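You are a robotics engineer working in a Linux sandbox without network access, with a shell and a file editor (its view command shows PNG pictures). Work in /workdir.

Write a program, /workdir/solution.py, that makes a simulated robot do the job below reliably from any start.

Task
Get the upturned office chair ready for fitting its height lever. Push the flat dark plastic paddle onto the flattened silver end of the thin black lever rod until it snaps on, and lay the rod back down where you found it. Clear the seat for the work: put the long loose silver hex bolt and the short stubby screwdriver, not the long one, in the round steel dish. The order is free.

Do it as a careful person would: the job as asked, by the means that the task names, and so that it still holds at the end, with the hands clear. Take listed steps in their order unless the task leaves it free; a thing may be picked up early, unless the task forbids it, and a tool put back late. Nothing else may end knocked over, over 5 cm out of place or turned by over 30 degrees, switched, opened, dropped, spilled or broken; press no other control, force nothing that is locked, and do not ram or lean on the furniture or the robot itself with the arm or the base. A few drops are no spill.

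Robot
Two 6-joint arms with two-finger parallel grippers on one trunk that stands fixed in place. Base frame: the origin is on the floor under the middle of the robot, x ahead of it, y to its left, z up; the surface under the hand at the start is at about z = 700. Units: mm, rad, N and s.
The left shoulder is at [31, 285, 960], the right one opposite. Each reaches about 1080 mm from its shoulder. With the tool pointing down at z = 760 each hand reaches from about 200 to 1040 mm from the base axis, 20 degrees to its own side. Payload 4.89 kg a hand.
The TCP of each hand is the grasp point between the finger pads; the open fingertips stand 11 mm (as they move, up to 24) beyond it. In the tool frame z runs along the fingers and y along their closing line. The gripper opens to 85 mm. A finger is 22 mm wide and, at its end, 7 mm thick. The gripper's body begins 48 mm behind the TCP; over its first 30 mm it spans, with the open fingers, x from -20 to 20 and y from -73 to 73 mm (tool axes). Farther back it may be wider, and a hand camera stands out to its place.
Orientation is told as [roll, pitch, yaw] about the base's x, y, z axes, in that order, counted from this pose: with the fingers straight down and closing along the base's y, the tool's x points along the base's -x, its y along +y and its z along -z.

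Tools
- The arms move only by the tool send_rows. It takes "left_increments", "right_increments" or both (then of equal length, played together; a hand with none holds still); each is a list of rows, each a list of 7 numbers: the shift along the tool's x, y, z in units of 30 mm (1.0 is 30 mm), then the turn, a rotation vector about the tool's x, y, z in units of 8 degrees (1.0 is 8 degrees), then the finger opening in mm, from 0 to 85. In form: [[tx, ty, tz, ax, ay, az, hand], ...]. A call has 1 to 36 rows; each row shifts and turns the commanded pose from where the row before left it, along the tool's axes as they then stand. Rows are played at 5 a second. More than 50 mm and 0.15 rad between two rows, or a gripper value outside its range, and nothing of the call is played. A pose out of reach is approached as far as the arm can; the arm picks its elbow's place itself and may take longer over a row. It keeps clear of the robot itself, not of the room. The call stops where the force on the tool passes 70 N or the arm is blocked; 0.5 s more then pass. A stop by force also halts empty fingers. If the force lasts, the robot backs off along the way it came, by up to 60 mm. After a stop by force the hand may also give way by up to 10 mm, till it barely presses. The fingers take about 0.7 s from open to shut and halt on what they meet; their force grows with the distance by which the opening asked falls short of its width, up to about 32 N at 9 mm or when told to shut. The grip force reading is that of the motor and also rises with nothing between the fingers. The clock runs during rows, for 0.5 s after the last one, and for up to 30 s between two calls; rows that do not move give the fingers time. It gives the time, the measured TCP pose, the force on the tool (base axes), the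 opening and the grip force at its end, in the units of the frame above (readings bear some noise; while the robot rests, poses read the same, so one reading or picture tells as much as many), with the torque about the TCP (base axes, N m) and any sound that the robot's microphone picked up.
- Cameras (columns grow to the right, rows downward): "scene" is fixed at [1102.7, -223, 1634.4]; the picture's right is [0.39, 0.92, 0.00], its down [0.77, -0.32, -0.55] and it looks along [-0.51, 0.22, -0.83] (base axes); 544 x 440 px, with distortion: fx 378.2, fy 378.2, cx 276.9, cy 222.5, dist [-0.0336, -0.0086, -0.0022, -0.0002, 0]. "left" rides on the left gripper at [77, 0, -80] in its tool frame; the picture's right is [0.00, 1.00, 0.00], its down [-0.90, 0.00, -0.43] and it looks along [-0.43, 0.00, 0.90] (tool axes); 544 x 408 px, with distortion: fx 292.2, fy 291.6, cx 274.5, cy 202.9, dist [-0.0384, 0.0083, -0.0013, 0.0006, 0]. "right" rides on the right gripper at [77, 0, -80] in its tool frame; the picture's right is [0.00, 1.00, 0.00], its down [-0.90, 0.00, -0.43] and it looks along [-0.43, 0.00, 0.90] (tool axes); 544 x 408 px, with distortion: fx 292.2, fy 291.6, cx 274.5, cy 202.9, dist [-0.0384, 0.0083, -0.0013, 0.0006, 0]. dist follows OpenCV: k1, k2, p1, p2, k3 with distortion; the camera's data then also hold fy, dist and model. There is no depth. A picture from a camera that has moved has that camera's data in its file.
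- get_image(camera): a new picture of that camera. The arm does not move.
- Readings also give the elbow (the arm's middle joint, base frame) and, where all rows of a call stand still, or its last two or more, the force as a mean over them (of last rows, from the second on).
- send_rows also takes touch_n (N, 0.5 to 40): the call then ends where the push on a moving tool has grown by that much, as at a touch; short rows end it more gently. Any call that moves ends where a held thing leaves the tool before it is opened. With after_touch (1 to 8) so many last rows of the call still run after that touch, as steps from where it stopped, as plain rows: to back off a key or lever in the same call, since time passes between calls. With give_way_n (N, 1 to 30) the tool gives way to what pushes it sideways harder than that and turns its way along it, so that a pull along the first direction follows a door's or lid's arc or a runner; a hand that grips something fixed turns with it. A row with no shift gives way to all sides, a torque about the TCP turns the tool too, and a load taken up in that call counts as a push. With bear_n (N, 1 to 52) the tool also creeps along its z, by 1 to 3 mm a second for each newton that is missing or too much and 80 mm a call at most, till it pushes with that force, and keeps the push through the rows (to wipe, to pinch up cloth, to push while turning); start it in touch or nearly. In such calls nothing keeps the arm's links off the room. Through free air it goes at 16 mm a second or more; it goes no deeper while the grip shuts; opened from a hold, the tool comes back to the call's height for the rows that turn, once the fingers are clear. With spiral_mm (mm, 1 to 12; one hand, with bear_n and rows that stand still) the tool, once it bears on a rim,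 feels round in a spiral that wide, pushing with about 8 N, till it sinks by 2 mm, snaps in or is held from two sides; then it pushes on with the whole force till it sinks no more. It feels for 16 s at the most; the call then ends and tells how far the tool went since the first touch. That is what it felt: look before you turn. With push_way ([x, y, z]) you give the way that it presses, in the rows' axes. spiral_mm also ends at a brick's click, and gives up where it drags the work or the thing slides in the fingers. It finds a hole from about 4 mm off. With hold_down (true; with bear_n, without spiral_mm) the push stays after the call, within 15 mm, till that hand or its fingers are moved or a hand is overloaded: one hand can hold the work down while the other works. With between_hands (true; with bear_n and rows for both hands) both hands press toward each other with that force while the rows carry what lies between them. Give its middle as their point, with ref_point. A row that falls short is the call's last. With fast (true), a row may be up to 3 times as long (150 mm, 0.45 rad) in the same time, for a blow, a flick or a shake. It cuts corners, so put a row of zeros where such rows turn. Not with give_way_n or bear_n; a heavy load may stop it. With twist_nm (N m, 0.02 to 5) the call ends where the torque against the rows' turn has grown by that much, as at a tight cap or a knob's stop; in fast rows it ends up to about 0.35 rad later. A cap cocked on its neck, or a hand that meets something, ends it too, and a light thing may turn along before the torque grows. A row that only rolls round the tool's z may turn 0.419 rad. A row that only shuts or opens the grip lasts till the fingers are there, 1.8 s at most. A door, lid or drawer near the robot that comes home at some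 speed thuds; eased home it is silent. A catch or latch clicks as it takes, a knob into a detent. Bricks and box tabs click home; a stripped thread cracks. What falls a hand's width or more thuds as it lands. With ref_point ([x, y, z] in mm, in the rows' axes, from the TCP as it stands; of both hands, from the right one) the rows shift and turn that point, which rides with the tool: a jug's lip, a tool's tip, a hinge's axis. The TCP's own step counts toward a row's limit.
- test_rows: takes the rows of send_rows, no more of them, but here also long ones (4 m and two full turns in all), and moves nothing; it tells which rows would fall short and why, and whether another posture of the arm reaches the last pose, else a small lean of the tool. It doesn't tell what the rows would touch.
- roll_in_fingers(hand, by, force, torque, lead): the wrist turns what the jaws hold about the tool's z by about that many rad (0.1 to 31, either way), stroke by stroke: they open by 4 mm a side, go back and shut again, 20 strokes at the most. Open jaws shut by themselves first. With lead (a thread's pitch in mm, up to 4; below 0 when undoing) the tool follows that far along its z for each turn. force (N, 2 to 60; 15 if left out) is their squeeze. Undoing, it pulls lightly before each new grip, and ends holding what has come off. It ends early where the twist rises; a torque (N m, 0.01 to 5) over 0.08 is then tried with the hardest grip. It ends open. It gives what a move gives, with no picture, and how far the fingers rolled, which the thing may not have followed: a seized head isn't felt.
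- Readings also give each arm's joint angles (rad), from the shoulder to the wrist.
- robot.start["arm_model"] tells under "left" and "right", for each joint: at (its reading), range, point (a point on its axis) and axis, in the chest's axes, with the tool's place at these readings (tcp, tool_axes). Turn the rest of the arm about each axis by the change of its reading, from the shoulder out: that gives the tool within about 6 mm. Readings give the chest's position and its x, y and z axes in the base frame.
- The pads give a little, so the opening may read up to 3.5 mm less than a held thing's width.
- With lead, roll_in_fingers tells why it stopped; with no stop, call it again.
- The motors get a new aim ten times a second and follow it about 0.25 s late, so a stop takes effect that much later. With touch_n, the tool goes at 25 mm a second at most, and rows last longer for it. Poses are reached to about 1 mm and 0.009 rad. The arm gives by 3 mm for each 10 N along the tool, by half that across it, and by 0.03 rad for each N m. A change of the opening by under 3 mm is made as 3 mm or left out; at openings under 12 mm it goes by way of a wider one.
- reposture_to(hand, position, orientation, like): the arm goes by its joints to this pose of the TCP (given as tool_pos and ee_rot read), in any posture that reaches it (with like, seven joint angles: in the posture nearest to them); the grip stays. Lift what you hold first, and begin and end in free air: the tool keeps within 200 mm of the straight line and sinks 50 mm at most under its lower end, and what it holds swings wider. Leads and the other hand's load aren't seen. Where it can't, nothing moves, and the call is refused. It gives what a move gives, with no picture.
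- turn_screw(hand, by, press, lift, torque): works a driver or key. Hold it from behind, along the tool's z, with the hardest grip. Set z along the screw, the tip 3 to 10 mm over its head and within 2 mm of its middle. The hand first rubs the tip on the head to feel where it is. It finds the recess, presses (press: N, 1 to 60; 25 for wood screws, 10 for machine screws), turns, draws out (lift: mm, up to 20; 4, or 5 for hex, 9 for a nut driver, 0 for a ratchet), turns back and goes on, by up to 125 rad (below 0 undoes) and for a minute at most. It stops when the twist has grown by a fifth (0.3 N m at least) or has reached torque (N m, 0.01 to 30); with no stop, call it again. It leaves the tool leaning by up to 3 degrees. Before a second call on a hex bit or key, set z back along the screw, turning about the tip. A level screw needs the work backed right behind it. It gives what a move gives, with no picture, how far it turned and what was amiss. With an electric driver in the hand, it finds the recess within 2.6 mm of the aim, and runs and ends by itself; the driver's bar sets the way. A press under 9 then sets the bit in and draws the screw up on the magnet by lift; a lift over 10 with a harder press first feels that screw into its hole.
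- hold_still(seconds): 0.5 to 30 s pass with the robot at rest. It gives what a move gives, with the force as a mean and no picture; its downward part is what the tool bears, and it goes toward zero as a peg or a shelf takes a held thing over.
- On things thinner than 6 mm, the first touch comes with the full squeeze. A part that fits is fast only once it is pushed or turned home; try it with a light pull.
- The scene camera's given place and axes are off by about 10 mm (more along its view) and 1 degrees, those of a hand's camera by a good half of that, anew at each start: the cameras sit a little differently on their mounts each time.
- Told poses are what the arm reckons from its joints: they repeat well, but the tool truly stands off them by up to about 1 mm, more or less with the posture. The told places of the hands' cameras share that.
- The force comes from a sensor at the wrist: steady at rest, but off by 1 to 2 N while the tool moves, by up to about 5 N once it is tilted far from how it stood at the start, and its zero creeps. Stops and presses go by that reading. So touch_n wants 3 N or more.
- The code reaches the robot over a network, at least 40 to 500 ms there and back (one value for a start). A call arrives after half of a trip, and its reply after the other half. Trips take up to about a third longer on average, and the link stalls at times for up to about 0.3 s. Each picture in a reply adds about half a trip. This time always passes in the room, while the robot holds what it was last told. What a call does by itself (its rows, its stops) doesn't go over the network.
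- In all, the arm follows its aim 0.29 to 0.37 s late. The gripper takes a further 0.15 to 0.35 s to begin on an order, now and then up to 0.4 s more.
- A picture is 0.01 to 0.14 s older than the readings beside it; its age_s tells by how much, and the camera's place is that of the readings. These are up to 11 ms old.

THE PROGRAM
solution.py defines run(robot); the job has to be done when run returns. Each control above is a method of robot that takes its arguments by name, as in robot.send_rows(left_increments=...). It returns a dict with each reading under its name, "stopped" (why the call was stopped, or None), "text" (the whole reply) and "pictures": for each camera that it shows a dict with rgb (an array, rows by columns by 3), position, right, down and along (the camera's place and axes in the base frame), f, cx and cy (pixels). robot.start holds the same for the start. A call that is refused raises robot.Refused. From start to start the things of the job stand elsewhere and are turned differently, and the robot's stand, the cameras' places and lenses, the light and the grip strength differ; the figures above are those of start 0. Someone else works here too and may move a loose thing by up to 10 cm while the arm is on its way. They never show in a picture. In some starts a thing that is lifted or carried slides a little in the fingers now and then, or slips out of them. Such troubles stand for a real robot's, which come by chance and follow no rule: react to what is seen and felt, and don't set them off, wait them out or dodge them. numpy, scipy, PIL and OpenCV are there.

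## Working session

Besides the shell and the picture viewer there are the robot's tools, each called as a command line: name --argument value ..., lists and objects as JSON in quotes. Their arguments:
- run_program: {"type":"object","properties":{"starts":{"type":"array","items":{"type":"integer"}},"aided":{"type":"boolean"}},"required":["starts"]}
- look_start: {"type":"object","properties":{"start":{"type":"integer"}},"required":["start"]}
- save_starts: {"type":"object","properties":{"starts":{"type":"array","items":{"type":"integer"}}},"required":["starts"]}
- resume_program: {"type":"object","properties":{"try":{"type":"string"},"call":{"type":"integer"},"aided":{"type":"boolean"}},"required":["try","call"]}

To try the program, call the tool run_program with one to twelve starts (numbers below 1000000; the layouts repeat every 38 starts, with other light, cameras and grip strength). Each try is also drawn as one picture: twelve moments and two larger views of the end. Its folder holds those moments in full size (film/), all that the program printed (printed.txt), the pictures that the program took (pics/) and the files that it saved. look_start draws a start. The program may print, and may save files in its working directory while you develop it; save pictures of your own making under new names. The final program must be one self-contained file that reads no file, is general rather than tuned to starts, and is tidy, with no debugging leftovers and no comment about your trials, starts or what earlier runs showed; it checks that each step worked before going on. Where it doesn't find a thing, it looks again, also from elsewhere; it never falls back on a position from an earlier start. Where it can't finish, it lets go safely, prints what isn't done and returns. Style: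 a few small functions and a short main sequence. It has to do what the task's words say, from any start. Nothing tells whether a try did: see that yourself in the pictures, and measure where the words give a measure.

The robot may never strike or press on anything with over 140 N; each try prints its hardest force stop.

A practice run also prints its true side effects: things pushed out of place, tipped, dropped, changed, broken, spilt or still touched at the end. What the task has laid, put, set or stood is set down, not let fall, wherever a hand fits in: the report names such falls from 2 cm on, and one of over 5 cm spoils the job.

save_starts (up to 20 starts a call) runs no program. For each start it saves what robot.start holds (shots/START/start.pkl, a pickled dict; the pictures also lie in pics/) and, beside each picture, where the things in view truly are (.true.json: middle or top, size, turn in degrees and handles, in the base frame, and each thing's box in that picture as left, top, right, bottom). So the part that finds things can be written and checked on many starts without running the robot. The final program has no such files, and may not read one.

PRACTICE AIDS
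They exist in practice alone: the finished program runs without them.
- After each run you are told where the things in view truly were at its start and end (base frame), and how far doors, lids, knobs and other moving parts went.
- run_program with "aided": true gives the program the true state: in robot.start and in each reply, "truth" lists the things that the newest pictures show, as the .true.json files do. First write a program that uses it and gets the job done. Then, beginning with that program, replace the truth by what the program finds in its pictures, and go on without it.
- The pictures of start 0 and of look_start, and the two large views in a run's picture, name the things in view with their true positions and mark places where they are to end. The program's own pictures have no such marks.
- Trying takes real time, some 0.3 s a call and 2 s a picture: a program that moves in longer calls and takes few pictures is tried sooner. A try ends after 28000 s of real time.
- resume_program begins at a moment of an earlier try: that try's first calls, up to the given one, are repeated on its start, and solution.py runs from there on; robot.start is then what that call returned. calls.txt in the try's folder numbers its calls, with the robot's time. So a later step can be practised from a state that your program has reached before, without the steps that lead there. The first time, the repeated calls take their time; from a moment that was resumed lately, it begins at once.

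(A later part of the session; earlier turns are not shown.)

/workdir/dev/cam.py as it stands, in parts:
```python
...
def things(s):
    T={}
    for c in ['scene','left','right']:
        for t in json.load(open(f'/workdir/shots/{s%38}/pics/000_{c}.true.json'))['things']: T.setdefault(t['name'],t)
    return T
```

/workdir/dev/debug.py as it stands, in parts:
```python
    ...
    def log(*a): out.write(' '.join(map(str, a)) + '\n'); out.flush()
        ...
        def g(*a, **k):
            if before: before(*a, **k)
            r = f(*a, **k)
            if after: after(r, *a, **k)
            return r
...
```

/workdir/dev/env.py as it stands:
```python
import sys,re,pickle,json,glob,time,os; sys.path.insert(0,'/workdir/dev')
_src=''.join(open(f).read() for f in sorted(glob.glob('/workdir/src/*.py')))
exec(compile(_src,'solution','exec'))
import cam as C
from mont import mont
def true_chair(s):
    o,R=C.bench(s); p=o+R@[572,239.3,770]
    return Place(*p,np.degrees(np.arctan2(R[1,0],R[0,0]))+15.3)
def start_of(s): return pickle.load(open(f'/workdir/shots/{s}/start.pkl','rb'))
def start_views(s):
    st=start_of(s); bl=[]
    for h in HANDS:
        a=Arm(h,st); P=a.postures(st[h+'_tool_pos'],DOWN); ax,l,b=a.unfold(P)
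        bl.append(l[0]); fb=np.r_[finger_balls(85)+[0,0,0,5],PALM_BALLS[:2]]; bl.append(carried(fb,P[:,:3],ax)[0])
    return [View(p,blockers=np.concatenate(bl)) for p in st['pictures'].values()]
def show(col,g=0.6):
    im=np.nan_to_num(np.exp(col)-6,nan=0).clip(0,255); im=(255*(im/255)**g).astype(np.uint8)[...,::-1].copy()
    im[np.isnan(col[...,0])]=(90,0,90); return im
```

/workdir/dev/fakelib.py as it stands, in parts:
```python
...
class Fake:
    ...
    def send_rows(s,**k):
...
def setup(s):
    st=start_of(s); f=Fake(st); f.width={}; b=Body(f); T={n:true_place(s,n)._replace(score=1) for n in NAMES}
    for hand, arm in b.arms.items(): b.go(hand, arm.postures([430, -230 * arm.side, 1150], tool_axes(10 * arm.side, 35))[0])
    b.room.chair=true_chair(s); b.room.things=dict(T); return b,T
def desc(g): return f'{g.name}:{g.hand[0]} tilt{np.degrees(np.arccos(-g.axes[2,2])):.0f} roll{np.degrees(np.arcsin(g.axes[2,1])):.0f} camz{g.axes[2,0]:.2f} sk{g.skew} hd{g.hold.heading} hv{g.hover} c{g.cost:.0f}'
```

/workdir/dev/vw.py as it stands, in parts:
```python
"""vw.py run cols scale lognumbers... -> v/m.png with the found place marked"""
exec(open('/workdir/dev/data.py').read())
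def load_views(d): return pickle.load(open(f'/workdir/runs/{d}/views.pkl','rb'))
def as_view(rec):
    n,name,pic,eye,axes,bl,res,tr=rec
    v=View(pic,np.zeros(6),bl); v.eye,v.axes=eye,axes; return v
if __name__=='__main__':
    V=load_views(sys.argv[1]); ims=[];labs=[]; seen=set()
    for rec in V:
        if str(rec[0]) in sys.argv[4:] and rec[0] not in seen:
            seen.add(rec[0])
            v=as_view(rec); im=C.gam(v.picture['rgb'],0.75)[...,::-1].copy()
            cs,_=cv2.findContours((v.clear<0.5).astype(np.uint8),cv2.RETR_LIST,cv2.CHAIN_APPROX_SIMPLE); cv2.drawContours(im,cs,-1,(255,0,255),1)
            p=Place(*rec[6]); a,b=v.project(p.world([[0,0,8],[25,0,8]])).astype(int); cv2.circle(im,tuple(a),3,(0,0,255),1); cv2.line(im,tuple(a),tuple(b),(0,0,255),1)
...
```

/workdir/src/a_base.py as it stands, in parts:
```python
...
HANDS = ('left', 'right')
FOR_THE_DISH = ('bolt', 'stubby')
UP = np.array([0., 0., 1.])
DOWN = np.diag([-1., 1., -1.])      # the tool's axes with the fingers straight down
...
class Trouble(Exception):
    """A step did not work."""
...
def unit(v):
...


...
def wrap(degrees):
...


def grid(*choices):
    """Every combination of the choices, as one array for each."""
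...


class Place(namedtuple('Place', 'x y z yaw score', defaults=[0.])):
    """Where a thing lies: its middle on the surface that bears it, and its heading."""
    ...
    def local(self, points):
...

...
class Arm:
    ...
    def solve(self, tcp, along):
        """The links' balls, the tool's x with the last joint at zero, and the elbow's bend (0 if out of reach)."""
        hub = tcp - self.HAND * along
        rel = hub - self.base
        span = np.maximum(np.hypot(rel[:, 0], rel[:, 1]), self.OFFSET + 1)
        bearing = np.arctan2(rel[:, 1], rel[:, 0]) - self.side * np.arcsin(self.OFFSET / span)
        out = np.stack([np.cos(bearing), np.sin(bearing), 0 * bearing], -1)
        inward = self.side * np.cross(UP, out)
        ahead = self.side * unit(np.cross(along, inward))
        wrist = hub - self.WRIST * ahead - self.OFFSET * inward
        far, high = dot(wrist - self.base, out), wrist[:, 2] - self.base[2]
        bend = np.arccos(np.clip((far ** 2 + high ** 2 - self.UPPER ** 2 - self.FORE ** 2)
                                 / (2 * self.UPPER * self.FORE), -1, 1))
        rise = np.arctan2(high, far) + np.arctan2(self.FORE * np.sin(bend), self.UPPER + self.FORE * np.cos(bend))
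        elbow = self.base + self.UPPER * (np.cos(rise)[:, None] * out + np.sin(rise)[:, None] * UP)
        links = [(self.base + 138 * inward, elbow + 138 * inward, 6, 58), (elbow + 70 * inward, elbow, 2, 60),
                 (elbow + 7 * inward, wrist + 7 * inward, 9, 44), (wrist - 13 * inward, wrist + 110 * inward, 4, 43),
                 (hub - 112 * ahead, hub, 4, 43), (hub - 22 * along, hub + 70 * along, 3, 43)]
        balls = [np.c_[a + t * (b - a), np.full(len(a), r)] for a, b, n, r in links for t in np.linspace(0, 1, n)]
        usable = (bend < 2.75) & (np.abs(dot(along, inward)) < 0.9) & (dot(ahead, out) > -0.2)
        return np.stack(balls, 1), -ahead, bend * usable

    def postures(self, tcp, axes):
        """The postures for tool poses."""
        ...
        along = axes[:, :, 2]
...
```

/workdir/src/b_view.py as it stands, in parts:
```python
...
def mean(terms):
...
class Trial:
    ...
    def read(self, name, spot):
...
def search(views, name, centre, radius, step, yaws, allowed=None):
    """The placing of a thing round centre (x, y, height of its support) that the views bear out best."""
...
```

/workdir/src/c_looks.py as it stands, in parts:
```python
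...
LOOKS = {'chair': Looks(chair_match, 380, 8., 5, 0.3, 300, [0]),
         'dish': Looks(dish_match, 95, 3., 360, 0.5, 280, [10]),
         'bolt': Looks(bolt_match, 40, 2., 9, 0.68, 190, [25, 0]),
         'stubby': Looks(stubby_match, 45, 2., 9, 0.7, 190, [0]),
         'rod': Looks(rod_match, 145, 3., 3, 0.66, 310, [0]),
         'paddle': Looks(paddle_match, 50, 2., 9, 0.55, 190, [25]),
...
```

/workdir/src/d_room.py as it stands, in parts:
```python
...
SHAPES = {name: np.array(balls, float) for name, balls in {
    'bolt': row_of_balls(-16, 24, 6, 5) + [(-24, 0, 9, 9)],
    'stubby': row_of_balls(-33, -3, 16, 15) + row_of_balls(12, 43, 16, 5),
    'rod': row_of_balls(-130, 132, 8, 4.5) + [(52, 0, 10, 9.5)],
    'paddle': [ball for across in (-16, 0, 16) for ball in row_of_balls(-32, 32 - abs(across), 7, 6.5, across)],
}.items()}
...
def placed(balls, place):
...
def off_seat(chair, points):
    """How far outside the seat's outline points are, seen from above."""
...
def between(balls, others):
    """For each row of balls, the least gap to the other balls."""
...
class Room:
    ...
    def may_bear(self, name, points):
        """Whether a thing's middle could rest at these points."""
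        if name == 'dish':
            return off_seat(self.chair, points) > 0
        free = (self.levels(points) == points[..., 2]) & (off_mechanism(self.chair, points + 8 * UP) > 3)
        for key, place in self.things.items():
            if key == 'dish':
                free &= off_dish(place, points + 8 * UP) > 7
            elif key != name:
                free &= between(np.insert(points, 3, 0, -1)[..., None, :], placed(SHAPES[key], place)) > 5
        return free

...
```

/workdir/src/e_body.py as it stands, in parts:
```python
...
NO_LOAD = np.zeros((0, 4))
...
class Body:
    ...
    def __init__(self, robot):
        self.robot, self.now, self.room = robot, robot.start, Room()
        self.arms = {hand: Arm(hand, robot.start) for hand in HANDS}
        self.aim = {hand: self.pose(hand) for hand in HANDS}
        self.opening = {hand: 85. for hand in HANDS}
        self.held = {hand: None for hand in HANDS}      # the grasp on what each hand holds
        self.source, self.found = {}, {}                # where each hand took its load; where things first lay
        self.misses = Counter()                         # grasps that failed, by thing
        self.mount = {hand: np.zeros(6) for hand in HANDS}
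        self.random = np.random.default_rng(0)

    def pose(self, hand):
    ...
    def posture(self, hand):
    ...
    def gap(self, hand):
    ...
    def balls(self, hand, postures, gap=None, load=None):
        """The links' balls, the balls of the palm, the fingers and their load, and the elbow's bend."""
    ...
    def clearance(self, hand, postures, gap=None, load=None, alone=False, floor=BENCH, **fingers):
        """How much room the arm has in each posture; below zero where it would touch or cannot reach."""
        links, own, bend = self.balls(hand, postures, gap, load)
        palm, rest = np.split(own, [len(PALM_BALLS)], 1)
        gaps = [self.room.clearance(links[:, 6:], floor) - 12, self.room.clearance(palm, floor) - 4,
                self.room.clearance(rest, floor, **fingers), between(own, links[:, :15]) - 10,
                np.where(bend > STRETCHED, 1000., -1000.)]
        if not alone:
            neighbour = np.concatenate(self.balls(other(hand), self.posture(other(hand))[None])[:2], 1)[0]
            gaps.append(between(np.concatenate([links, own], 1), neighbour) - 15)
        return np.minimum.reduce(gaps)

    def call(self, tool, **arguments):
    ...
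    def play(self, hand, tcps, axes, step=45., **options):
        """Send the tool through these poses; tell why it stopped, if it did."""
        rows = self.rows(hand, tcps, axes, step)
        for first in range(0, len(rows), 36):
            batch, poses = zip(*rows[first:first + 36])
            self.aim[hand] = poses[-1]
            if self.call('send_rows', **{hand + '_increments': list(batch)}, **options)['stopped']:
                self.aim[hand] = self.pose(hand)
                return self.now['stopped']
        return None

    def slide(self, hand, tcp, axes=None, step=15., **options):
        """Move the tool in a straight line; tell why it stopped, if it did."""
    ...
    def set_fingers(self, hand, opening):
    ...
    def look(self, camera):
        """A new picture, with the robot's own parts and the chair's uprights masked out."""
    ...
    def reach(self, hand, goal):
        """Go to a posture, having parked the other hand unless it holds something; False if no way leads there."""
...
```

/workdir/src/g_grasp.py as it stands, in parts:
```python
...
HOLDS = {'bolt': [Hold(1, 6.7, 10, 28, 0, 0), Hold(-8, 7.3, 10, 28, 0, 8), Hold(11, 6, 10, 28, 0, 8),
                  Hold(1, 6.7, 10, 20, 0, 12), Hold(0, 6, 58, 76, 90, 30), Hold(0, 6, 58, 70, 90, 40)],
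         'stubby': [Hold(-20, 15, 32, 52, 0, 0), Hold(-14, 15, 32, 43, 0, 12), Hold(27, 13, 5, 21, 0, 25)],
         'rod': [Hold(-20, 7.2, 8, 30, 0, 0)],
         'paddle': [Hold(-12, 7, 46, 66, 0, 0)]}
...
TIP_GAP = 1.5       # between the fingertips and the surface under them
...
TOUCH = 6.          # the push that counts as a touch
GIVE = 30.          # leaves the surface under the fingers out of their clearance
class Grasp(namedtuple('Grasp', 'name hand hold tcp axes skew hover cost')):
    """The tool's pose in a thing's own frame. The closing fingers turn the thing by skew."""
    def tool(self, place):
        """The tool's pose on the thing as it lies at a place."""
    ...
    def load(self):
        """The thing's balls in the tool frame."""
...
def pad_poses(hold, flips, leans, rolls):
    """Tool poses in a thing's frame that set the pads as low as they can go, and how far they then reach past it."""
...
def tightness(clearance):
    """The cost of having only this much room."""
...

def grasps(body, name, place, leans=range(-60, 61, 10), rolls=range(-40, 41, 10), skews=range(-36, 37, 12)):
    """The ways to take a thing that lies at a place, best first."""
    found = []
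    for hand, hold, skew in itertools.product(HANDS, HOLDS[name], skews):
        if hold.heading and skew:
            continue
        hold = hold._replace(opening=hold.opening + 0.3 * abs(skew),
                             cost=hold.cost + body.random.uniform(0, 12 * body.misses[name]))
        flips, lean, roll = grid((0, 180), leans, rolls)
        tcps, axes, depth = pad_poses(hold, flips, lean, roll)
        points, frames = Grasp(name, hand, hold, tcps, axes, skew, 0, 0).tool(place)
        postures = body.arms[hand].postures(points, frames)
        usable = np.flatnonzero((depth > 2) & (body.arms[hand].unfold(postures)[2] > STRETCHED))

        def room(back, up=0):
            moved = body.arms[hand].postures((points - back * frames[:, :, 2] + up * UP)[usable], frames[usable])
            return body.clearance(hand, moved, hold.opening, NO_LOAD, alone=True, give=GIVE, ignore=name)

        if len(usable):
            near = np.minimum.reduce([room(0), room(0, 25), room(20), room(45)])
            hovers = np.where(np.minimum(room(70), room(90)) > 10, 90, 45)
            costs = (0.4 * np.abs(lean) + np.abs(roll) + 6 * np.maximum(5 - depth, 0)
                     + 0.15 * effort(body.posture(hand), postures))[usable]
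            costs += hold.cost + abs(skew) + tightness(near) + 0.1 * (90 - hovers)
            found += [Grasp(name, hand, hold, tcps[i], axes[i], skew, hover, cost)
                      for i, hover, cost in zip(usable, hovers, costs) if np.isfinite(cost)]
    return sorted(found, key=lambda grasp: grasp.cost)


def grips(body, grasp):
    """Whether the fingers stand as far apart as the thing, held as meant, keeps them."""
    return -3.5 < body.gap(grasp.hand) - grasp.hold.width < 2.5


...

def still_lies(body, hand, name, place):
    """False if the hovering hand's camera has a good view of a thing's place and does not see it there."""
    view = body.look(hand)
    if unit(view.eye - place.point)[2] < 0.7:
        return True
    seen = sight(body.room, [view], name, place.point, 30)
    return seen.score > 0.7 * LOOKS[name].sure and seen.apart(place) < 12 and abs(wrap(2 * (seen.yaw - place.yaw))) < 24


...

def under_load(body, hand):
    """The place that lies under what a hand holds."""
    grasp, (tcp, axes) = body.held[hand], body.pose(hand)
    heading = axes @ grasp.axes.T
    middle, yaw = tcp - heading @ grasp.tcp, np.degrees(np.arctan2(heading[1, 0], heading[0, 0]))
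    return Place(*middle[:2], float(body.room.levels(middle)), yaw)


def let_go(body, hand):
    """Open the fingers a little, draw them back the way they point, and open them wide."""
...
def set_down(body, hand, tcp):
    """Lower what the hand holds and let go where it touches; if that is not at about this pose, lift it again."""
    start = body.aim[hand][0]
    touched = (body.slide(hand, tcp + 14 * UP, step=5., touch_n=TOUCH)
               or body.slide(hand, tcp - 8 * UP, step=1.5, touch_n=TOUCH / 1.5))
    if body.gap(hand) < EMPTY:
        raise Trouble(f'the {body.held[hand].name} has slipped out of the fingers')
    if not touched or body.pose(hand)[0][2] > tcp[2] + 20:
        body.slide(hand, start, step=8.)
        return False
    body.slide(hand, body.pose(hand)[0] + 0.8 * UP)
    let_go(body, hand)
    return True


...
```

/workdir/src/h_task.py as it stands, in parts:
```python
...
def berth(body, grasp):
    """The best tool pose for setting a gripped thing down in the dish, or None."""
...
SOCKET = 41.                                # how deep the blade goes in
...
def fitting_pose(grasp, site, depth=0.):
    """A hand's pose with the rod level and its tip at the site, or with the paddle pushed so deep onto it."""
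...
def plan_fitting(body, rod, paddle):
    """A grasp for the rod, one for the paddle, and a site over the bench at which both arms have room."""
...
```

```bash
cd /workdir && cat > dev/t15.py <<'EOF'
exec(open('/workdir/dev/fakelib.py').read())
np.set_printoptions(precision=1,suppress=True,linewidth=200)
b,T=setup(15)
b.room.chair=Place(1105.2,113.3,770,15.1); bolt=Place(1021.3,113.3,770,-109.2); b.room.things['bolt']=bolt; del b.room.things['stubby']
for hand in HANDS:
 for hold,skew in ((HOLDS['bolt'][4],0),(HOLDS['bolt'][0],-36),(HOLDS['bolt'][0],-48),(HOLDS['bolt'][0],0)):
  hold=hold._replace(opening=hold.opening+0.3*abs(skew))
  flips,lean,roll=grid((0,180),range(-60,61,5),range(-40,41,10))
  tcps,axes,depth=pad_poses(hold,flips,lean,roll)
  pts,fr=Grasp('bolt',hand,hold,tcps,axes,skew,0,0).tool(bolt)
  P=b.arms[hand].postures(pts,fr); links,own,bend=b.balls(hand,P,hold.opening,NO_LOAD); palm,rest=np.split(own,[4],1)
  c=np.c_[b.room.clearance(links[:,6:])-12,b.room.clearance(palm)-4,b.room.clearance(rest,give=GIVE,ignore='bolt'),between(own,links[:,:15])-10]
  ok=np.flatnonzero((bend>0.1)&(depth>0)); ok=ok[np.argsort(-c[ok].min(1))][:5]
  print(hand,hold.heading,skew)
  for i in ok: print('   ',flips[i],lean[i],roll[i],'depth',depth[i].round(1),'bend',bend[i].round(2),c[i])
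EOF
python3 dev/t15.py; python3 dev/vw.py 017_start43 3 0.8 100 109 123
```

```text
left 90 0
    0.0 40.0 0.0 depth 2.5 bend 0.74 [ 91.1   7.3  -2.3 178.6]
    0.0 35.0 0.0 depth 2.7 bend 0.65 [ 82.3  18.1  -2.7 179.9]
    180.0 -35.0 0.0 depth 2.7 bend 0.65 [ 82.3  23.1  -2.7 179.9]
    0.0 30.0 0.0 depth 2.9 bend 0.53 [ 73.8  28.5  -3.1 179.8]
    180.0 -30.0 0.0 depth 2.9 bend 0.53 [ 73.8  11.8  -3.1 179.8]
left 0 -36
    0.0 -55.0 0.0 depth 3.4 bend 0.17 [ 47.7  31.1   9.3 131.2]
    180.0 30.0 -10.0 depth 0.1 bend 0.36 [ 80.4  35.    8.9 159.8]
    0.0 -30.0 10.0 depth 0.1 bend 0.36 [ 80.4  16.9   8.9 159.8]
    0.0 -50.0 0.0 depth 3.3 bend 0.18 [ 70.   38.7   8.1 136.3]
    0.0 -45.0 0.0 depth 3.4 bend 0.11 [ 91.5  45.8   6.8 140.5]
left 0 -48
    0.0 -60.0 0.0 depth 3.5 bend 0.52 [ 20.4  22.8  14.6 129.7]
    0.0 -55.0 0.0 depth 3.4 bend 0.54 [ 40.8  31.1  13.5 136.3]
    0.0 -50.0 0.0 depth 3.3 bend 0.53 [ 61.7  38.7  12.2 142.4]
    0.0 -30.0 10.0 depth 0.2 bend 0.51 [ 80.9  13.   12.2 166.8]
    180.0 30.0 -10.0 depth 0.2 bend 0.51 [ 80.9  34.9  12.2 166.8]
left 0 0
right 90 0
right 0 -36
right 0 -48
right 0 0
```

View /workdir/v/m.png

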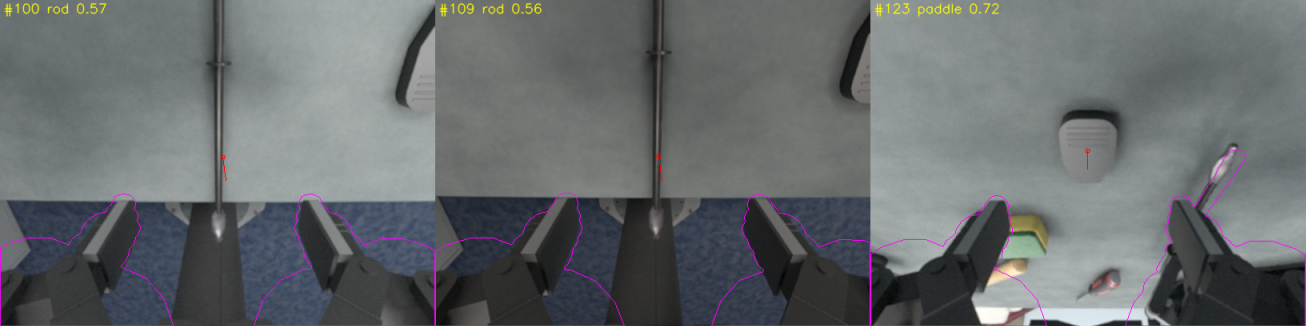

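```bash
cd /workdir && cat dev/data.py | head -60; for r in runs/014_start4 runs/014_start54 runs/014_start43 runs/014_start56; do echo $r; grep -ho "sight [a-z]* r[0-9]* .*true.*" $r/log.txt | sed -e 's/sight \([a-z]*\).*true/\1/' | uniq | awk '!s[$0]++' | head -12; done; ls runs | tr '\n' ' '
```

```text
exec(open('/workdir/dev/env.py').read())
np.set_printoptions(precision=2,suppress=True,linewidth=200)
RUNS=sorted(glob.glob('/workdir/runs/01[12]_start*'))
def load_run(d):
    log,mount=pickle.load(open(d+'/views.pkl','rb'))
    key=lambda p:tuple(np.round(np.array(p['position'],float),0))
    who={key(json.load(open(f))):f.split('_')[-1][:-5] for f in glob.glob(d+'/pics/*.json') if 'true' not in f}
    out=[]
    for tag,pic,bl in log:
        h=who[key(pic)]
        v=View(pic,mount.get(h,np.zeros(6)),bl); v.tag=tag; v.hand=h; v.raw=View(pic,np.zeros(6),bl)
        out.append(v)
    return int(d.split('start')[-1]),out
NAMES={'bolt':'hex bolt','stubby':'stubby screwdriver','dish':'steel parts dish','rod':'height lever rod','paddle':'lever paddle'}
def true_place(s,n):
    o,R=C.bench(s); a=np.degrees(np.arctan2(R[1,0],R[0,0]))
    if n=='paddle': return Place(*(o+R@[55,-176,700]),a)
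    if n=='rod': return Place(*(o+[0,0,700]),a)
    t=C.things(s)[NAMES[n]]
    return Place(*t['centre'][:2],700. if n=='dish' else 770.,t['yaw'])
def patch(v,pl,h,hu,hv,res):
    u,w=np.meshgrid(np.arange(-hu,hu,res),np.arange(-hv,hv,res))
    m=v.project(pl.world(np.stack([u,w,0*u+h],-1))).astype(np.float32)
    return C.gam(cv2.remap(v.picture['rgb'],m,None,cv2.INTER_CUBIC),0.7)[...,::-1].copy()
runs/014_start4
runs/014_start54
bolt [883.0, 354.0, 779.0] y-173.0 tilt0
stubby [954.0, 154.0, 786.0] y-164.0 tilt0
rod [536.0, -24.0, 708.0] y-90.0 tilt92
paddle [591.0, -200.0, 707.0] y-90.0 tilt90
dish [542.0, 93.0, 721.0] y101.0 tilt0
stubby [539.0, 270.0, 716.0] y-41.0 tilt0
stubby [544.0, 95.0, 730.0] y-90.0 tilt0
bolt [983.0, 356.0, 779.0] y-172.0 tilt0
lever [537.0, -24.0, 708.0] y-90.0 tilt92
runs/014_start43
bolt [937.0, 251.0, 779.0] y-28.0 tilt0
stubby [1046.0, 31.0, 786.0] y-102.0 tilt0
rod [486.0, -24.0, 708.0] y-90.0 tilt92
dish [547.0, 376.0, 721.0] y-56.0 tilt0
paddle [541.0, -200.0, 707.0] y-90.0 tilt90
bolt [602.0, 265.0, 709.0] y128.0 tilt0
dish [507.0, 323.0, 721.0] y-48.0 tilt0
bolt [466.0, 317.0, 720.0] y117.0 tilt119
rod [486.0, -25.0, 708.0] y-90.0 tilt92
paddle [544.0, -200.0, 707.0] y-91.0 tilt90
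rod [490.0, -26.0, 708.0] y-90.0 tilt92
paddle [544.0, -201.0, 707.0] y-91.0 tilt90
runs/014_start56
bolt [1028.0, 145.0, 779.0] y70.0 tilt0
stubby [1034.0, -3.0, 786.0] y-77.0 tilt0
paddle [641.0, -250.0, 707.0] y-90.0 tilt90
dish [573.0, 289.0, 721.0] y93.0 tilt0
rod [586.0, -74.0, 708.0] y-90.0 tilt92
bolt [680.0, -176.0, 709.0] y128.0 tilt0
stubby [790.0, 82.0, 716.0] y-55.0 tilt0
dish [600.0, 242.0, 721.0] y92.0 tilt0
stubby [601.0, 241.0, 730.0] y0.0 tilt0
bolt [579.0, 150.0, 707.0] y178.0 tilt60
rod [585.0, -75.0, 708.0] y-89.0 tilt92
paddle [643.0, -250.0, 707.0] y-90.0 tilt90
002_start1 004_start3 005_start25 006_start3 007_start3 008_start3 009_start3 010_start4 010_start9 011_start13 011_start29 011_start6 011_start9 012_start0 012_start17 012_start22 012_start26 012_start30 012_start32 012_start35 012_start4 013_start3 013_start4 014_start38 014_start43 014_start47 014_start53 014_start54 014_start56 014_start64 014_start67 015_start38 016_start38 017_start43 017_start47 017_start53 017_start54 017_start56 017_start67 grep: runs/014_start4/log.txt: No such file or directory
```

```bash
cd /workdir && cat > dev/mc.py <<'EOF'
exec(open('/workdir/dev/fakelib.py').read())
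rng=np.random.default_rng(int(sys.argv[1])); mode=sys.argv[2]; reps=int(sys.argv[3]); res=[]
for s in range(int(sys.argv[1])%2,38,2):
    b,T=setup(s); chair=b.room.chair
    for name in FOR_THE_DISH:
        line=[]
        for k in range(reps):
            b.room.things=dict(T); b.room.chair=chair
            while True:
                p=T[name]
                if mode=='nom': p=p._replace(x=p.x+rng.normal(0,1),y=p.y+rng.normal(0,1),yaw=p.yaw+rng.normal(0,2)); break
                r=rng.uniform(40,100); a=rng.uniform(0,2*np.pi)
                p=p._replace(x=p.x+r*np.cos(a),y=p.y+r*np.sin(a),yaw=p.yaw+(rng.uniform(-10,10) if mode=='move' else rng.uniform(-180,180)))
                balls=placed(SHAPES[name],p)
                if (off_seat(chair,balls[:,:3])<-25).all() and b.room.clearance(balls[None],give=GIVE,ignore=name)[0]>2: break
            b.room.chair=chair._replace(x=chair.x+rng.normal(0,2),y=chair.y+rng.normal(0,2),yaw=chair.yaw+rng.normal(0,.5))
            b.room.things[name]=p
            gs=grasps(b,name,p); g=next((g for g in gs[:60] if berth(b,g)),None)
            res.append((s,name,tuple(p),len(gs),g and g.cost,g and desc(g)))
            line.append('--' if not gs else 'B' if g is None else f'{g.cost:.0f}')
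        if any(l in('--','B') or int(l)>70 for l in line): print(s,name,' '.join(line),flush=True)
pickle.dump(res,open(f'/tmp/mc_{mode}_{sys.argv[1]}.pkl','wb'))
print(mode,'fail',np.mean([r[4] is None for r in res]),'cost>70',np.mean([r[4] is not None and r[4]>70 for r in res]))
EOF
export OMP_NUM_THREADS=1; time (python3 dev/mc.py 0 nom 3 > /tmp/a0 & python3 dev/mc.py 1 nom 3 > /tmp/a1; wait); cat /tmp/a0 /tmp/a1;  time (python3 dev/mc.py 0 move 5 > /tmp/a0 & python3 dev/mc.py 1 move 5 > /tmp/a1; wait); cat /tmp/a0 /tmp/a1
```

```text
0 bolt 62 73 62
nom fail 0.0 cost>70 0.008771929824561403
5 stubby 91 88 91
15 bolt 137 94 121
nom fail 0.0 cost>70 0.05263157894736842
18 stubby 29 36 -- -- --
20 bolt 96 23 64 99 27
22 bolt 48 104 70 -- 65
26 bolt -- -- 29 37 --
28 stubby 42 83 24 64 24
30 bolt -- -- -- 71 58
32 bolt 34 66 -- 23 --
move fail 0.06315789473684211 cost>70 0.031578947368421054
5 stubby -- -- 28 19 24
15 bolt 51 25 -- 41 53
19 stubby 20 75 20 15 37
23 stubby 23 122 26 45 --
25 stubby 82 24 26 -- 19
27 bolt -- -- -- 96 27
33 stubby 19 24 19 95 29
37 bolt 58 21 100 91 86
move fail 0.042105263157894736 cost>70 0.042105263157894736
real	1m47.685s
user	3m23.992s
sys	0m4.049s

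real	2m58.124s
user	5m41.045s
sys	0m5.674s
```

```bash
cd /workdir && cat > dev/mc2.py <<'EOF'
exec(open('/workdir/dev/fakelib.py').read())
np.set_printoptions(precision=0,suppress=True,linewidth=200)
for f in sorted(glob.glob('/tmp/mc_move_*.pkl')):
    for s,name,p,n,c,d in pickle.load(open(f,'rb')):
        if c is None or c>80:
            p=Place(*p); ch=true_chair(s); print(s,name,np.array(p[:4]),'dist',np.hypot(p.x-31,abs(p.y)-285).round(),'local',ch.local(p.point)[:2],'lyaw',wrap(p.yaw-ch.yaw).round(),d)
EOF
python3 dev/mc2.py
```

```text
18 stubby [1087.   14.  770.  -82.] dist 1091.0 local [-108. -127.] lyaw -97.0 None
18 stubby [1080.   20.  770.  -69.] dist 1082.0 local [-114. -119.] lyaw -84.0 None
18 stubby [1076.   45.  770.  -85.] dist 1072.0 local [-111.  -95.] lyaw -100.0 None
20 bolt [1029.  181.  770.  -79.] dist 1003.0 local [-72.  36.] lyaw -94.0 bolt:l tilt60 roll0 camz0.87 sk0 hd90 hv90 c96
20 bolt [1041.  104.  770.  -65.] dist 1027.0 local [-80. -42.] lyaw -80.0 bolt:l tilt60 roll0 camz0.87 sk24 hd0 hv90 c99
22 bolt [1042.  -21.  770.  -35.] dist 1045.0 local [ -99. -114.] lyaw -51.0 bolt:r tilt50 roll0 camz0.77 sk36 hd0 hv90 c104
22 bolt [1077.  -88.  770.  -35.] dist 1064.0 local [ -84. -188.] lyaw -50.0 None
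26 bolt [1123.  -17.  770. -110.] dist 1124.0 local [-41. 236.] lyaw -80.0 None
26 bolt [1115.  -57.  770. -103.] dist 1108.0 local [-28. 198.] lyaw -73.0 None
26 bolt [1059.  -76.  770. -102.] dist 1050.0 local [-67. 154.] lyaw -72.0 None
28 stubby [1084.  -74.  770. -112.] dist 1074.0 local [ -73. -177.] lyaw -127.0 stubby:r tilt51 roll10 camz0.75 sk-24 hd0 hv90 c83
30 bolt [1076.   -6.  770. -111.] dist 1081.0 local [-138. -192.] lyaw -126.0 None
30 bolt [1082.  102.  770. -104.] dist 1066.0 local [-103.  -89.] lyaw -119.0 None
30 bolt [1081.   -5.  770. -114.] dist 1087.0 local [-132. -192.] lyaw -129.0 None
32 bolt [1111.  -54.  770. -161.] dist 1104.0 local [ -90. -151.] lyaw -176.0 None
32 bolt [1109.  -88.  770. -147.] dist 1096.0 local [-101. -184.] lyaw -162.0 None
5 stubby [1088.   45.  770. -108.] dist 1083.0 local [ -16. -172.] lyaw -123.0 None
5 stubby [1104.   53.  770.  -99.] dist 1098.0 local [   1. -168.] lyaw -114.0 None
15 bolt [1025.   30.  770. -108.] dist 1027.0 local [-102.  -61.] lyaw -123.0 None
23 stubby [1053.   26.  770.   79.] dist 1054.0 local [-103. -168.] lyaw 64.0 stubby:l tilt53 roll-20 camz0.72 sk36 hd0 hv90 c122
23 stubby [1064.   15.  770.   87.] dist 1067.0 local [ -96. -181.] lyaw 72.0 None
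25 stubby [1052.    9.  770.  -72.] dist 1058.0 local [   1. -163.] lyaw -88.0 stubby:l tilt44 roll-20 camz0.60 sk24 hd0 hv90 c82
25 stubby [1087.   23.  770.  -73.] dist 1088.0 local [  39. -158.] lyaw -88.0 None
27 bolt [1113.   51.  770.  -64.] dist 1107.0 local [ -38. -160.] lyaw -79.0 None
27 bolt [1039.   89.  770.  -59.] dist 1027.0 local [-100. -103.] lyaw -74.0 None
27 bolt [1127.   41.  770.  -68.] dist 1123.0 local [ -28. -173.] lyaw -83.0 None
27 bolt [1068.   45.  770.  -64.] dist 1065.0 local [ -83. -154.] lyaw -79.0 bolt:l tilt50 roll0 camz0.77 sk36 hd0 hv90 c96
33 stubby [1063.   35.  770.  100.] dist 1062.0 local [ -91. -162.] lyaw 85.0 stubby:l tilt51 roll-10 camz0.75 sk36 hd0 hv90 c95
37 bolt [1067.  127.  770.   92.] dist 1048.0 local [-85.  35.] lyaw 77.0 bolt:l tilt50 roll0 camz0.77 sk0 hd90 hv90 c100
37 bolt [1060.  112.  770.   83.] dist 1044.0 local [-95.  23.] lyaw 68.0 bolt:l tilt40 roll0 camz-0.64 sk0 hd90 hv90 c91
37 bolt [1059.  106.  770.   90.] dist 1043.0 local [-98.  17.] lyaw 75.0 bolt:l tilt50 roll0 camz0.77 sk36 hd0 hv90 c86
```

```bash
cd /workdir && cp solution.py /tmp/sol_dbg.py && cat > solution.py <<'EOF'
def run(robot):
    r = robot.send_rows(left_increments=[[0,0,0.467,0,0,0,66]]*5, touch_n=6)
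    print(r['text'], r['stopped'])
    r = robot.test_rows(left_increments=[[0,0,0.467,0,0,0,66]]*5)
    print(r['text'])
    r = robot.get_image(camera='scene')
    print(r.keys(), r['text'][:300])
EOF
sed -n 121,127p runs/017_start43/calls.txt
```

```text
121 292.9 s send_rows
122 299.4 s send_rows
123 299.6 s get_image
124 301.5 s send_rows
125 302.5 s send_rows
126 310.4 s send_rows
127 312.8 s send_rows
```

resume_program --try "017_start43" --call 124

```text
start 43: the program ran to its end; ended at 303 s after 3 calls; force stops 0; side effects: height lever was pushed out of place; height lever is still touched; picture: runs/018_start43/film.png
truly, at the start (base frame, mm): height lever rod middle [486.0, -24.0, 708.0], turned -90.0 degrees; hex bolt middle [937.0, 251.0, 779.0], turned -28.0 degrees; steel parts dish middle [547.0, 376.0, 721.0], turned -56.0 degrees; stubby screwdriver middle [1046.0, 31.0, 786.0], turned -102.0 degrees; castor middle [793.0, 290.0, 1229.0], turned -90.0 degrees; third castor wheel middle [793.0, 287.0, 1245.0], turned to -0.0 degrees (shut 0.0, open 360.0); lever paddle middle [541.0, -200.0, 707.0], turned -90.0 degrees; sponge middle [695.0, -310.0, 716.0]
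truly, at the end (base frame, mm): height lever rod middle [652.0, -85.0, 730.0], turned -90.0 degrees; hex bolt middle [562.0, 366.0, 723.0], turned 14.0 degrees; steel parts dish middle [547.0, 376.0, 721.0], turned -56.0 degrees; stubby screwdriver middle [545.0, 392.0, 730.0], turned -160.0 degrees; lever paddle middle [541.0, -200.0, 707.0], turned -90.0 degrees; sponge middle [695.0, -310.0, 716.0]; cross-head screwdriver middle [953.0, -194.0, 711.0], turned -22.0 degrees; parts drawer middle [567.0, -370.0, 591.0], slid to 0.0 (shut 0.0, open 330.0); tool drawer middle [567.0, 164.0, 591.0], slid to 0.0 (shut 0.0, open 330.0); near right plate screw middle [1010.0, 103.0, 767.0], turned -75.0 degrees
truly, parts that move: third castor wheel turns from 0 (shut) to 360 (open) degrees: -0 at the start, -0 to -0 on the way, -0 at the end; tool drawer slides from 0 (shut) to 330 (open) mm: 0 at the start, 0 to 0 on the way, 0 at the end; keeper tab washer turns from 0 (shut) to 180 (open) degrees: -0 at the start, -0 to -0 on the way, -0 at the end; parts drawer slides from 0 (shut) to 330 (open) mm: 0 at the start, 0 to 0 on the way, 0 at the end; tilt tension knob turns from 0 (shut) to 2160 (open) degrees: 720 at the start, 720 to 720 on the way, 720 at the end; gas lift socket turns from 0 (shut) to 12 (open) degrees: -0 at the start, -0 to -0 on the way, -0 at the end; gas lift column slides from 0 (shut) to 100 (open) mm: 69.2 at the start, 69.2 to 69.4 on the way, 69.4 at the end; five-star base turns from 0 (shut) to 360 (open) degrees: -0 at the start, -0 to -0 on the way, -0 at the end
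time: 302.5
left_tool_pos: [498.5, -198.9, 809.4]
left_ee_rot: [0.0, -0.344, 0.007]
left_force: [-0.2, -0.1, 0.1]
left_ft_torque: [0.0, 0.0, 0.05]
left_finger_gap: 66.0
left_grip_force: 0.0
left_joint angles: [0.86, 0.784, 0.0, 1.466, 2.477, 1.831, 0.838]
left_elbow: [250.9, 188.1, 1261.2]
left hand out of reach, approached as far as the arm can: row 1 (row 1: the arm would meet the other arm; short by 13.0 mm and 0.0 rad)
right_tool_pos: [632.5, -84.8, 749.7]
right_ee_rot: [0.002, -0.037, 3.14]
right_force: [0.0, -0.4, -1.4]
right_ft_torque: [0.05, 0.04, -0.01]
right_finger_gap: 8.0
right_grip_force: 41.3
right_joint angles: [0.323, 0.733, 0.0, 1.637, 2.335, 1.56, -2.819]
right_elbow: [327.1, -322.9, 1276.0]
left joints allow a turn about the tool's z of: [3.84, -2.094]
chest position: [-0.0, -0.1, 960.0]
chest axes: [[1.0, 0.0, 0.0], [0.0, 1.0, 0.0], [0.0, 0.0, 1.0]] None
left hand would fall short: row 1, 2, 3, 4, 5 (row 1: the arm would meet the other arm; short by 14.0 mm and 0.0 rad; another posture of the arm reaches the last pose)
dict_keys(['stopped', 'text', 'taken', 'pictures']) taken
```

```bash
cd /workdir && cp /tmp/sol_dbg.py solution.py && cat > dev/t2.py <<'EOF'
exec(open('/workdir/dev/fakelib.py').read())
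b,T=setup(5)
def show(b):
    B={h:np.concatenate(b.balls(h,b.posture(h)[None],load=NO_LOAD)[:2],1)[0] for h in HANDS}
    d=np.linalg.norm(B['left'][:,None,:3]-B['right'][None,:,:3],axis=-1)-B['left'][:,None,3]-B['right'][None,:,3]
    for k in np.argsort(d.ravel())[:3]: print(np.unravel_index(k,d.shape),d.ravel()[k].round(),end='; ')
    print('links-any',min(d[:28].min(),d[:,:28].min()).round())
b.now=dict(b.now,left_tool_pos=[498.5, -198.9, 809.4],left_ee_rot=[0.0, -0.344, 0.007],left_finger_gap=66,right_tool_pos=[632.5, -84.8, 749.7],right_ee_rot=[0.002, -0.037, 3.14],right_finger_gap=8); show(b)
b.now['left_tool_pos']=np.array([498.5, -198.9, 809.4])+14*b.pose('left')[1][:,2]; show(b)
for s in range(0,38,3):
    b,T=setup(s); a,c,site=plan_fitting(b,T['rod'],T['paddle'])
    for g,dep in((a,0),(c,SOCKET)):
        t,R=fitting_pose(g,site,dep); b.now=dict(b.now); b.now[g.hand+'_tool_pos']=t; b.now[g.hand+'_ee_rot']=Rotation.from_matrix(R@DOWN.T).as_euler('xyz'); b.now[g.hand+'_finger_gap']=g.hold.width
    print(s,desc(a)[:14],desc(c)[:17],np.r_[T['rod'].local(site.point),site.yaw-T['rod'].yaw].round(),end=' '); show(b)
EOF
python3 dev/t2.py | sed 's/np.int64//g'
```

```text
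((25), (13)) 27.0; ((16), (21)) 30.0; ((17), (21)) 30.0; links-any 27.0
((16), (21)) 26.0; ((17), (21)) 26.0; ((25), (13)) 30.0; links-any 26.0
0 rod:l tilt0 ro paddle:r tilt0 ro [ 30. -60.  30.  20.] ((22), (24)) 31.0; ((22), (25)) 32.0; ((22), (26)) 34.0; links-any 31.0
3 rod:l tilt0 ro paddle:r tilt0 ro [30.  0. 30. 45.] ((22), (24)) 38.0; ((23), (24)) 39.0; ((22), (25)) 39.0; links-any 38.0
6 rod:l tilt0 ro paddle:r tilt0 ro [30.  0. 30. 20.] ((22), (24)) 34.0; ((22), (25)) 35.0; ((23), (24)) 37.0; links-any 34.0
9 rod:r tilt0 ro paddle:l tilt0 ro [70.  0. 30.  0.] ((24), (22)) 33.0; ((25), (22)) 34.0; ((26), (22)) 36.0; links-any 33.0
12 rod:l tilt0 ro paddle:r tilt0 ro [30.  0. 30. 45.] ((29), (29)) 40.0; ((23), (24)) 41.0; ((28), (28)) 42.0; links-any 41.0
15 rod:l tilt15 r paddle:r tilt0 ro [30.  0. 30.  0.] ((21), (25)) 32.0; ((21), (24)) 35.0; ((21), (26)) 41.0; links-any 32.0
18 rod:l tilt0 ro paddle:r tilt0 ro [30.  0. 30. 45.] ((29), (29)) 40.0; ((23), (24)) 40.0; ((22), (24)) 41.0; links-any 40.0
21 rod:l tilt0 ro paddle:r tilt0 ro [30.  0. 30. 45.] ((29), (29)) 40.0; ((23), (24)) 41.0; ((28), (28)) 42.0; links-any 41.0
24 rod:l tilt15 r paddle:r tilt0 ro [30.  0. 30.  0.] ((21), (25)) 32.0; ((21), (24)) 35.0; ((21), (26)) 41.0; links-any 32.0
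27 rod:l tilt15 r paddle:r tilt35 r [ 30. -60.  30.   0.] ((21), (27)) 39.0; ((21), (26)) 41.0; ((21), (29)) 46.0; links-any 39.0
30 rod:l tilt0 ro paddle:r tilt0 ro [30.  0. 30. 45.] ((22), (24)) 36.0; ((22), (25)) 38.0; ((23), (24)) 38.0; links-any 36.0
33 rod:l tilt0 ro paddle:r tilt0 ro [30.  0. 30. 45.] ((22), (24)) 38.0; ((23), (24)) 39.0; ((22), (25)) 39.0; links-any 38.0
36 rod:l tilt0 ro paddle:r tilt0 ro [30.  0. 30. 45.] ((29), (29)) 40.0; ((23), (24)) 41.0; ((28), (28)) 42.0; links-any 41.0
```

```bash
cd /workdir && cp -r src /tmp/src_017 && python3 - <<'EOF'
import re
def sub(f,a,b):
    s=open(f).read(); assert s.count(a)==1,(f,a,s.count(a)); open(f,'w').write(s.replace(a,b))
# arm margins
sub('src/a_base.py','''        links = [(self.base + 138 * inward, elbow + 138 * inward, 6, 58), (elbow + 70 * inward, elbow, 2, 60),
                 (elbow + 7 * inward, wrist + 7 * inward, 9, 44), (wrist - 13 * inward, wrist + 110 * inward, 4, 43),
                 (hub - 112 * ahead, hub, 4, 43), (hub - 22 * along, hub + 70 * along, 3, 43)]''',
'''        links = [(self.base + 138 * inward, elbow + 138 * inward, 6, 66), (elbow + 70 * inward, elbow, 2, 68),
                 (elbow + 7 * inward, wrist + 7 * inward, 9, 52), (wrist - 13 * inward, wrist + 110 * inward, 4, 51),
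                 (hub - 112 * ahead, hub, 4, 51), (hub - 22 * along, hub + 70 * along, 3, 51)]''')
sub('src/e_body.py','self.room.clearance(links[:, 6:], floor) - 12,','self.room.clearance(links[:, 6:], floor) - 4,')
sub('src/e_body.py','between(own, links[:, :15]) - 10,','between(own, links[:, :15]) - 10,')
sub('src/e_body.py','''            if self.call('send_rows', **{hand + '_increments': list(batch)}, **options)['stopped']:
                self.aim[hand] = self.pose(hand)
                return self.now['stopped']
''','''            reply = self.call('send_rows', **{hand + '_increments': list(batch)}, **options)
            if reply['stopped'] or 'out of reach' in reply['text']:
                self.aim[hand] = self.pose(hand)
                return reply['stopped'] or 'out of reach'
''')
sub('src/e_body.py','''        self.misses = Counter()                         # grasps that failed, by thing
''','''        self.misses = Counter()                         # grasps that failed, by thing
        self.laid = set()                               # the things that were set down, not dropped
''')
sub('src/d_room.py',"            elif key != name:\n","            elif key != name and name in FOR_THE_DISH:\n")
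g='src/g_grasp.py'
sub(g,"leans=range(-60, 61, 10), rolls=range(-40, 41, 10), skews=range(-36, 37, 12)","leans=range(-70, 71, 5), rolls=range(-30, 31, 10), skews=range(-48, 49, 12)")
sub(g,"6 * np.maximum(5 - depth, 0)","6 * np.maximum(0.7 * hold.up - depth, 0)")
sub(g,"costs += hold.cost + abs(skew) + tightness(near)","costs += hold.cost + abs(skew) * (0.6 + abs(skew) / 80) + tightness(near)")
s=open(g).read()
a=s.index('def still_lies'); b=s.index('def under_load')
s=s[:a]+'''def still_lies(view, name, place):
    """False if a view from well above does not show a thing at its place."""
    seen = search([view], name, place.point, 6, 1.5, place.yaw + np.linspace(-6, 6, 5))
    return seen.score > 0.6 * LOOKS[name].sure or unit(view.eye - place.point)[2] < 0.7


def hover(body, grasp, place):
    """Bring the open hand before a thing."""
    tcp, axes = grasp.tool(place)
    require(body, grasp, body.reach(grasp.hand, body.arms[grasp.hand].postures(tcp - grasp.hover * axes[:, 2], axes)[0]),
            'is out of reach')


def grip(body, grasp, place):
    """From the hover, feel the fingers down round a thing and shut them."""
    hand, (tcp, axes) = grasp.hand, grasp.tool(place)
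    body.set_fingers(hand, grasp.hold.opening)
    if body.slide(hand, tcp - 20 * axes[:, 2], axes, touch_n=TOUCH) or body.slide(hand, tcp, step=2.5, touch_n=TOUCH):
        require(body, grasp, np.linalg.norm(body.pose(hand)[0] - tcp) < 4, 'does not let the fingers by')
        body.slide(hand, body.pose(hand)[0] + TIP_GAP * UP)
    body.set_fingers(hand, 0)
    check_hold(body, grasp)
    body.held[hand], body.source[hand] = grasp, body.room.things.pop(grasp.name)
    body.laid.discard(grasp.name)


def pick_up(body, grasp):
    """Hover over a thing, see that it still lies there, grip it and lift it."""
    name, hand, place = grasp.name, grasp.hand, body.room.things[grasp.name]
    hover(body, grasp, place)
    require(body, grasp, body.misses[name] > 1 or still_lies(body.look(hand), name, place), 'has moved')
    grip(body, grasp, place)
    body.found.setdefault(name, place)
    body.slide(hand, body.aim[hand][0] + 20 * UP, step=6.)
    check_hold(body, grasp)


'''+s[b:]
a=s.index('def grips'); b=s.index('def still_lies')
s=s[:a]+'''def require(body, grasp, condition, complaint):
    """Give a grasp up, and count it as missed, unless the condition holds."""
    if not condition:
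        body.misses[grasp.name] += 1
        raise Trouble(f'the {grasp.name} {complaint}')


def check_hold(body, grasp):
    """The fingers must stand as far apart as the thing, held as meant, keeps them."""
    require(body, grasp, -3.5 < body.gap(grasp.hand) - grasp.hold.width < 2.5, 'does not sit between the fingers')


'''+s[b:]
s=s.replace('''    body.slide(hand, body.pose(hand)[0] + 0.8 * UP)
    let_go(body, hand)
''','''    body.slide(hand, body.pose(hand)[0] + 0.8 * UP)
    body.laid.add(body.held[hand].name)
    let_go(body, hand)
''')
open(g,'w').write(s)
EOF
cat > dev/hv.py <<'EOF'
exec(open('/workdir/dev/vw.py').read().split("if __name__")[0])
import collections
R=collections.defaultdict(list); rng=np.random.default_rng(0)
for d in sorted(glob.glob('/workdir/runs/'+sys.argv[1])):
    if not os.path.exists(d+'/views.pkl') or not os.path.exists(d+'/log.txt'): continue
    L=open(d+'/log.txt').read(); import re
    ns={(int(a),b) for a,b in re.findall(r'#(\d+) sight (\w+) r30 ',L)}
    for rec in load_views(os.path.basename(d)):
        if (rec[0],rec[1]) in ns and rec[7]:
            v=as_view(rec); t=rec[7]; name=rec[1]
            pl=Place(*t['centre'][:2],rec[6][2],t['yaw']+90*(name in('rod','paddle')))
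            f=lambda p:search([v],name,p.point,6,1.5,p.yaw+np.linspace(-6,6,5)).score/LOOKS[name].sure
            a=rng.uniform(0,7); o=pl._replace(x=pl.x+35*np.cos(a),y=pl.y+35*np.sin(a))
            R[name].append((f(pl),f(o),unit(v.eye-pl.point)[2]))
for n,r in R.items():
    r=np.array(r); r=r[np.argsort(r[:,0])]; print(n,len(r)); print(' there',r[:12,0]); print(' steep',r[:12,2]); print(' moved',np.sort(r[:,1])[::-1][:10])
EOF
python3 dev/hv.py '01[47]*'
```

```text
bolt 17
 there [1.12 1.14 1.16 1.16 1.17 1.17 1.22 1.22 1.23 1.26 1.29 1.29]
 steep [0.94 0.94 0.94 0.69 0.92 0.94 0.66 0.9  0.88 0.89 0.99 0.99]
 moved [0.64 0.53 0.47 0.47 0.44 0.31 0.3  0.19 0.18 0.18]
stubby 18
 there [0.41 0.49 1.16 1.19 1.2  1.3  1.31 1.31 1.31 1.31 1.31 1.33]
 steep [0.54 0.53 0.9  0.9  0.9  0.94 1.   0.93 0.97 0.94 0.93 0.9 ]
 moved [0.44 0.41 0.38 0.32 0.28 0.25 0.21 0.21 0.21 0.21]
rod 38
 there [0.98 0.99 0.99 1.   1.01 1.02 1.04 1.05 1.05 1.07 1.08 1.08]
 steep [0.96 0.97 0.96 0.88 0.88 0.96 0.97 0.96 0.96 0.96 0.96 0.96]
 moved [0.79 0.66 0.63 0.62 0.61 0.58 0.56 0.55 0.54 0.54]
paddle 19
 there [1.25 1.26 1.26 1.27 1.27 1.27 1.27 1.28 1.28 1.28 1.29 1.29]
 steep [0.91 0.92 0.91 0.91 0.92 0.91 0.92 0.92 0.91 0.92 0.92 0.91]
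 moved [0.46 0.45 0.41 0.39 0.38 0.37 0.37 0.33 0.32 0.21]
```

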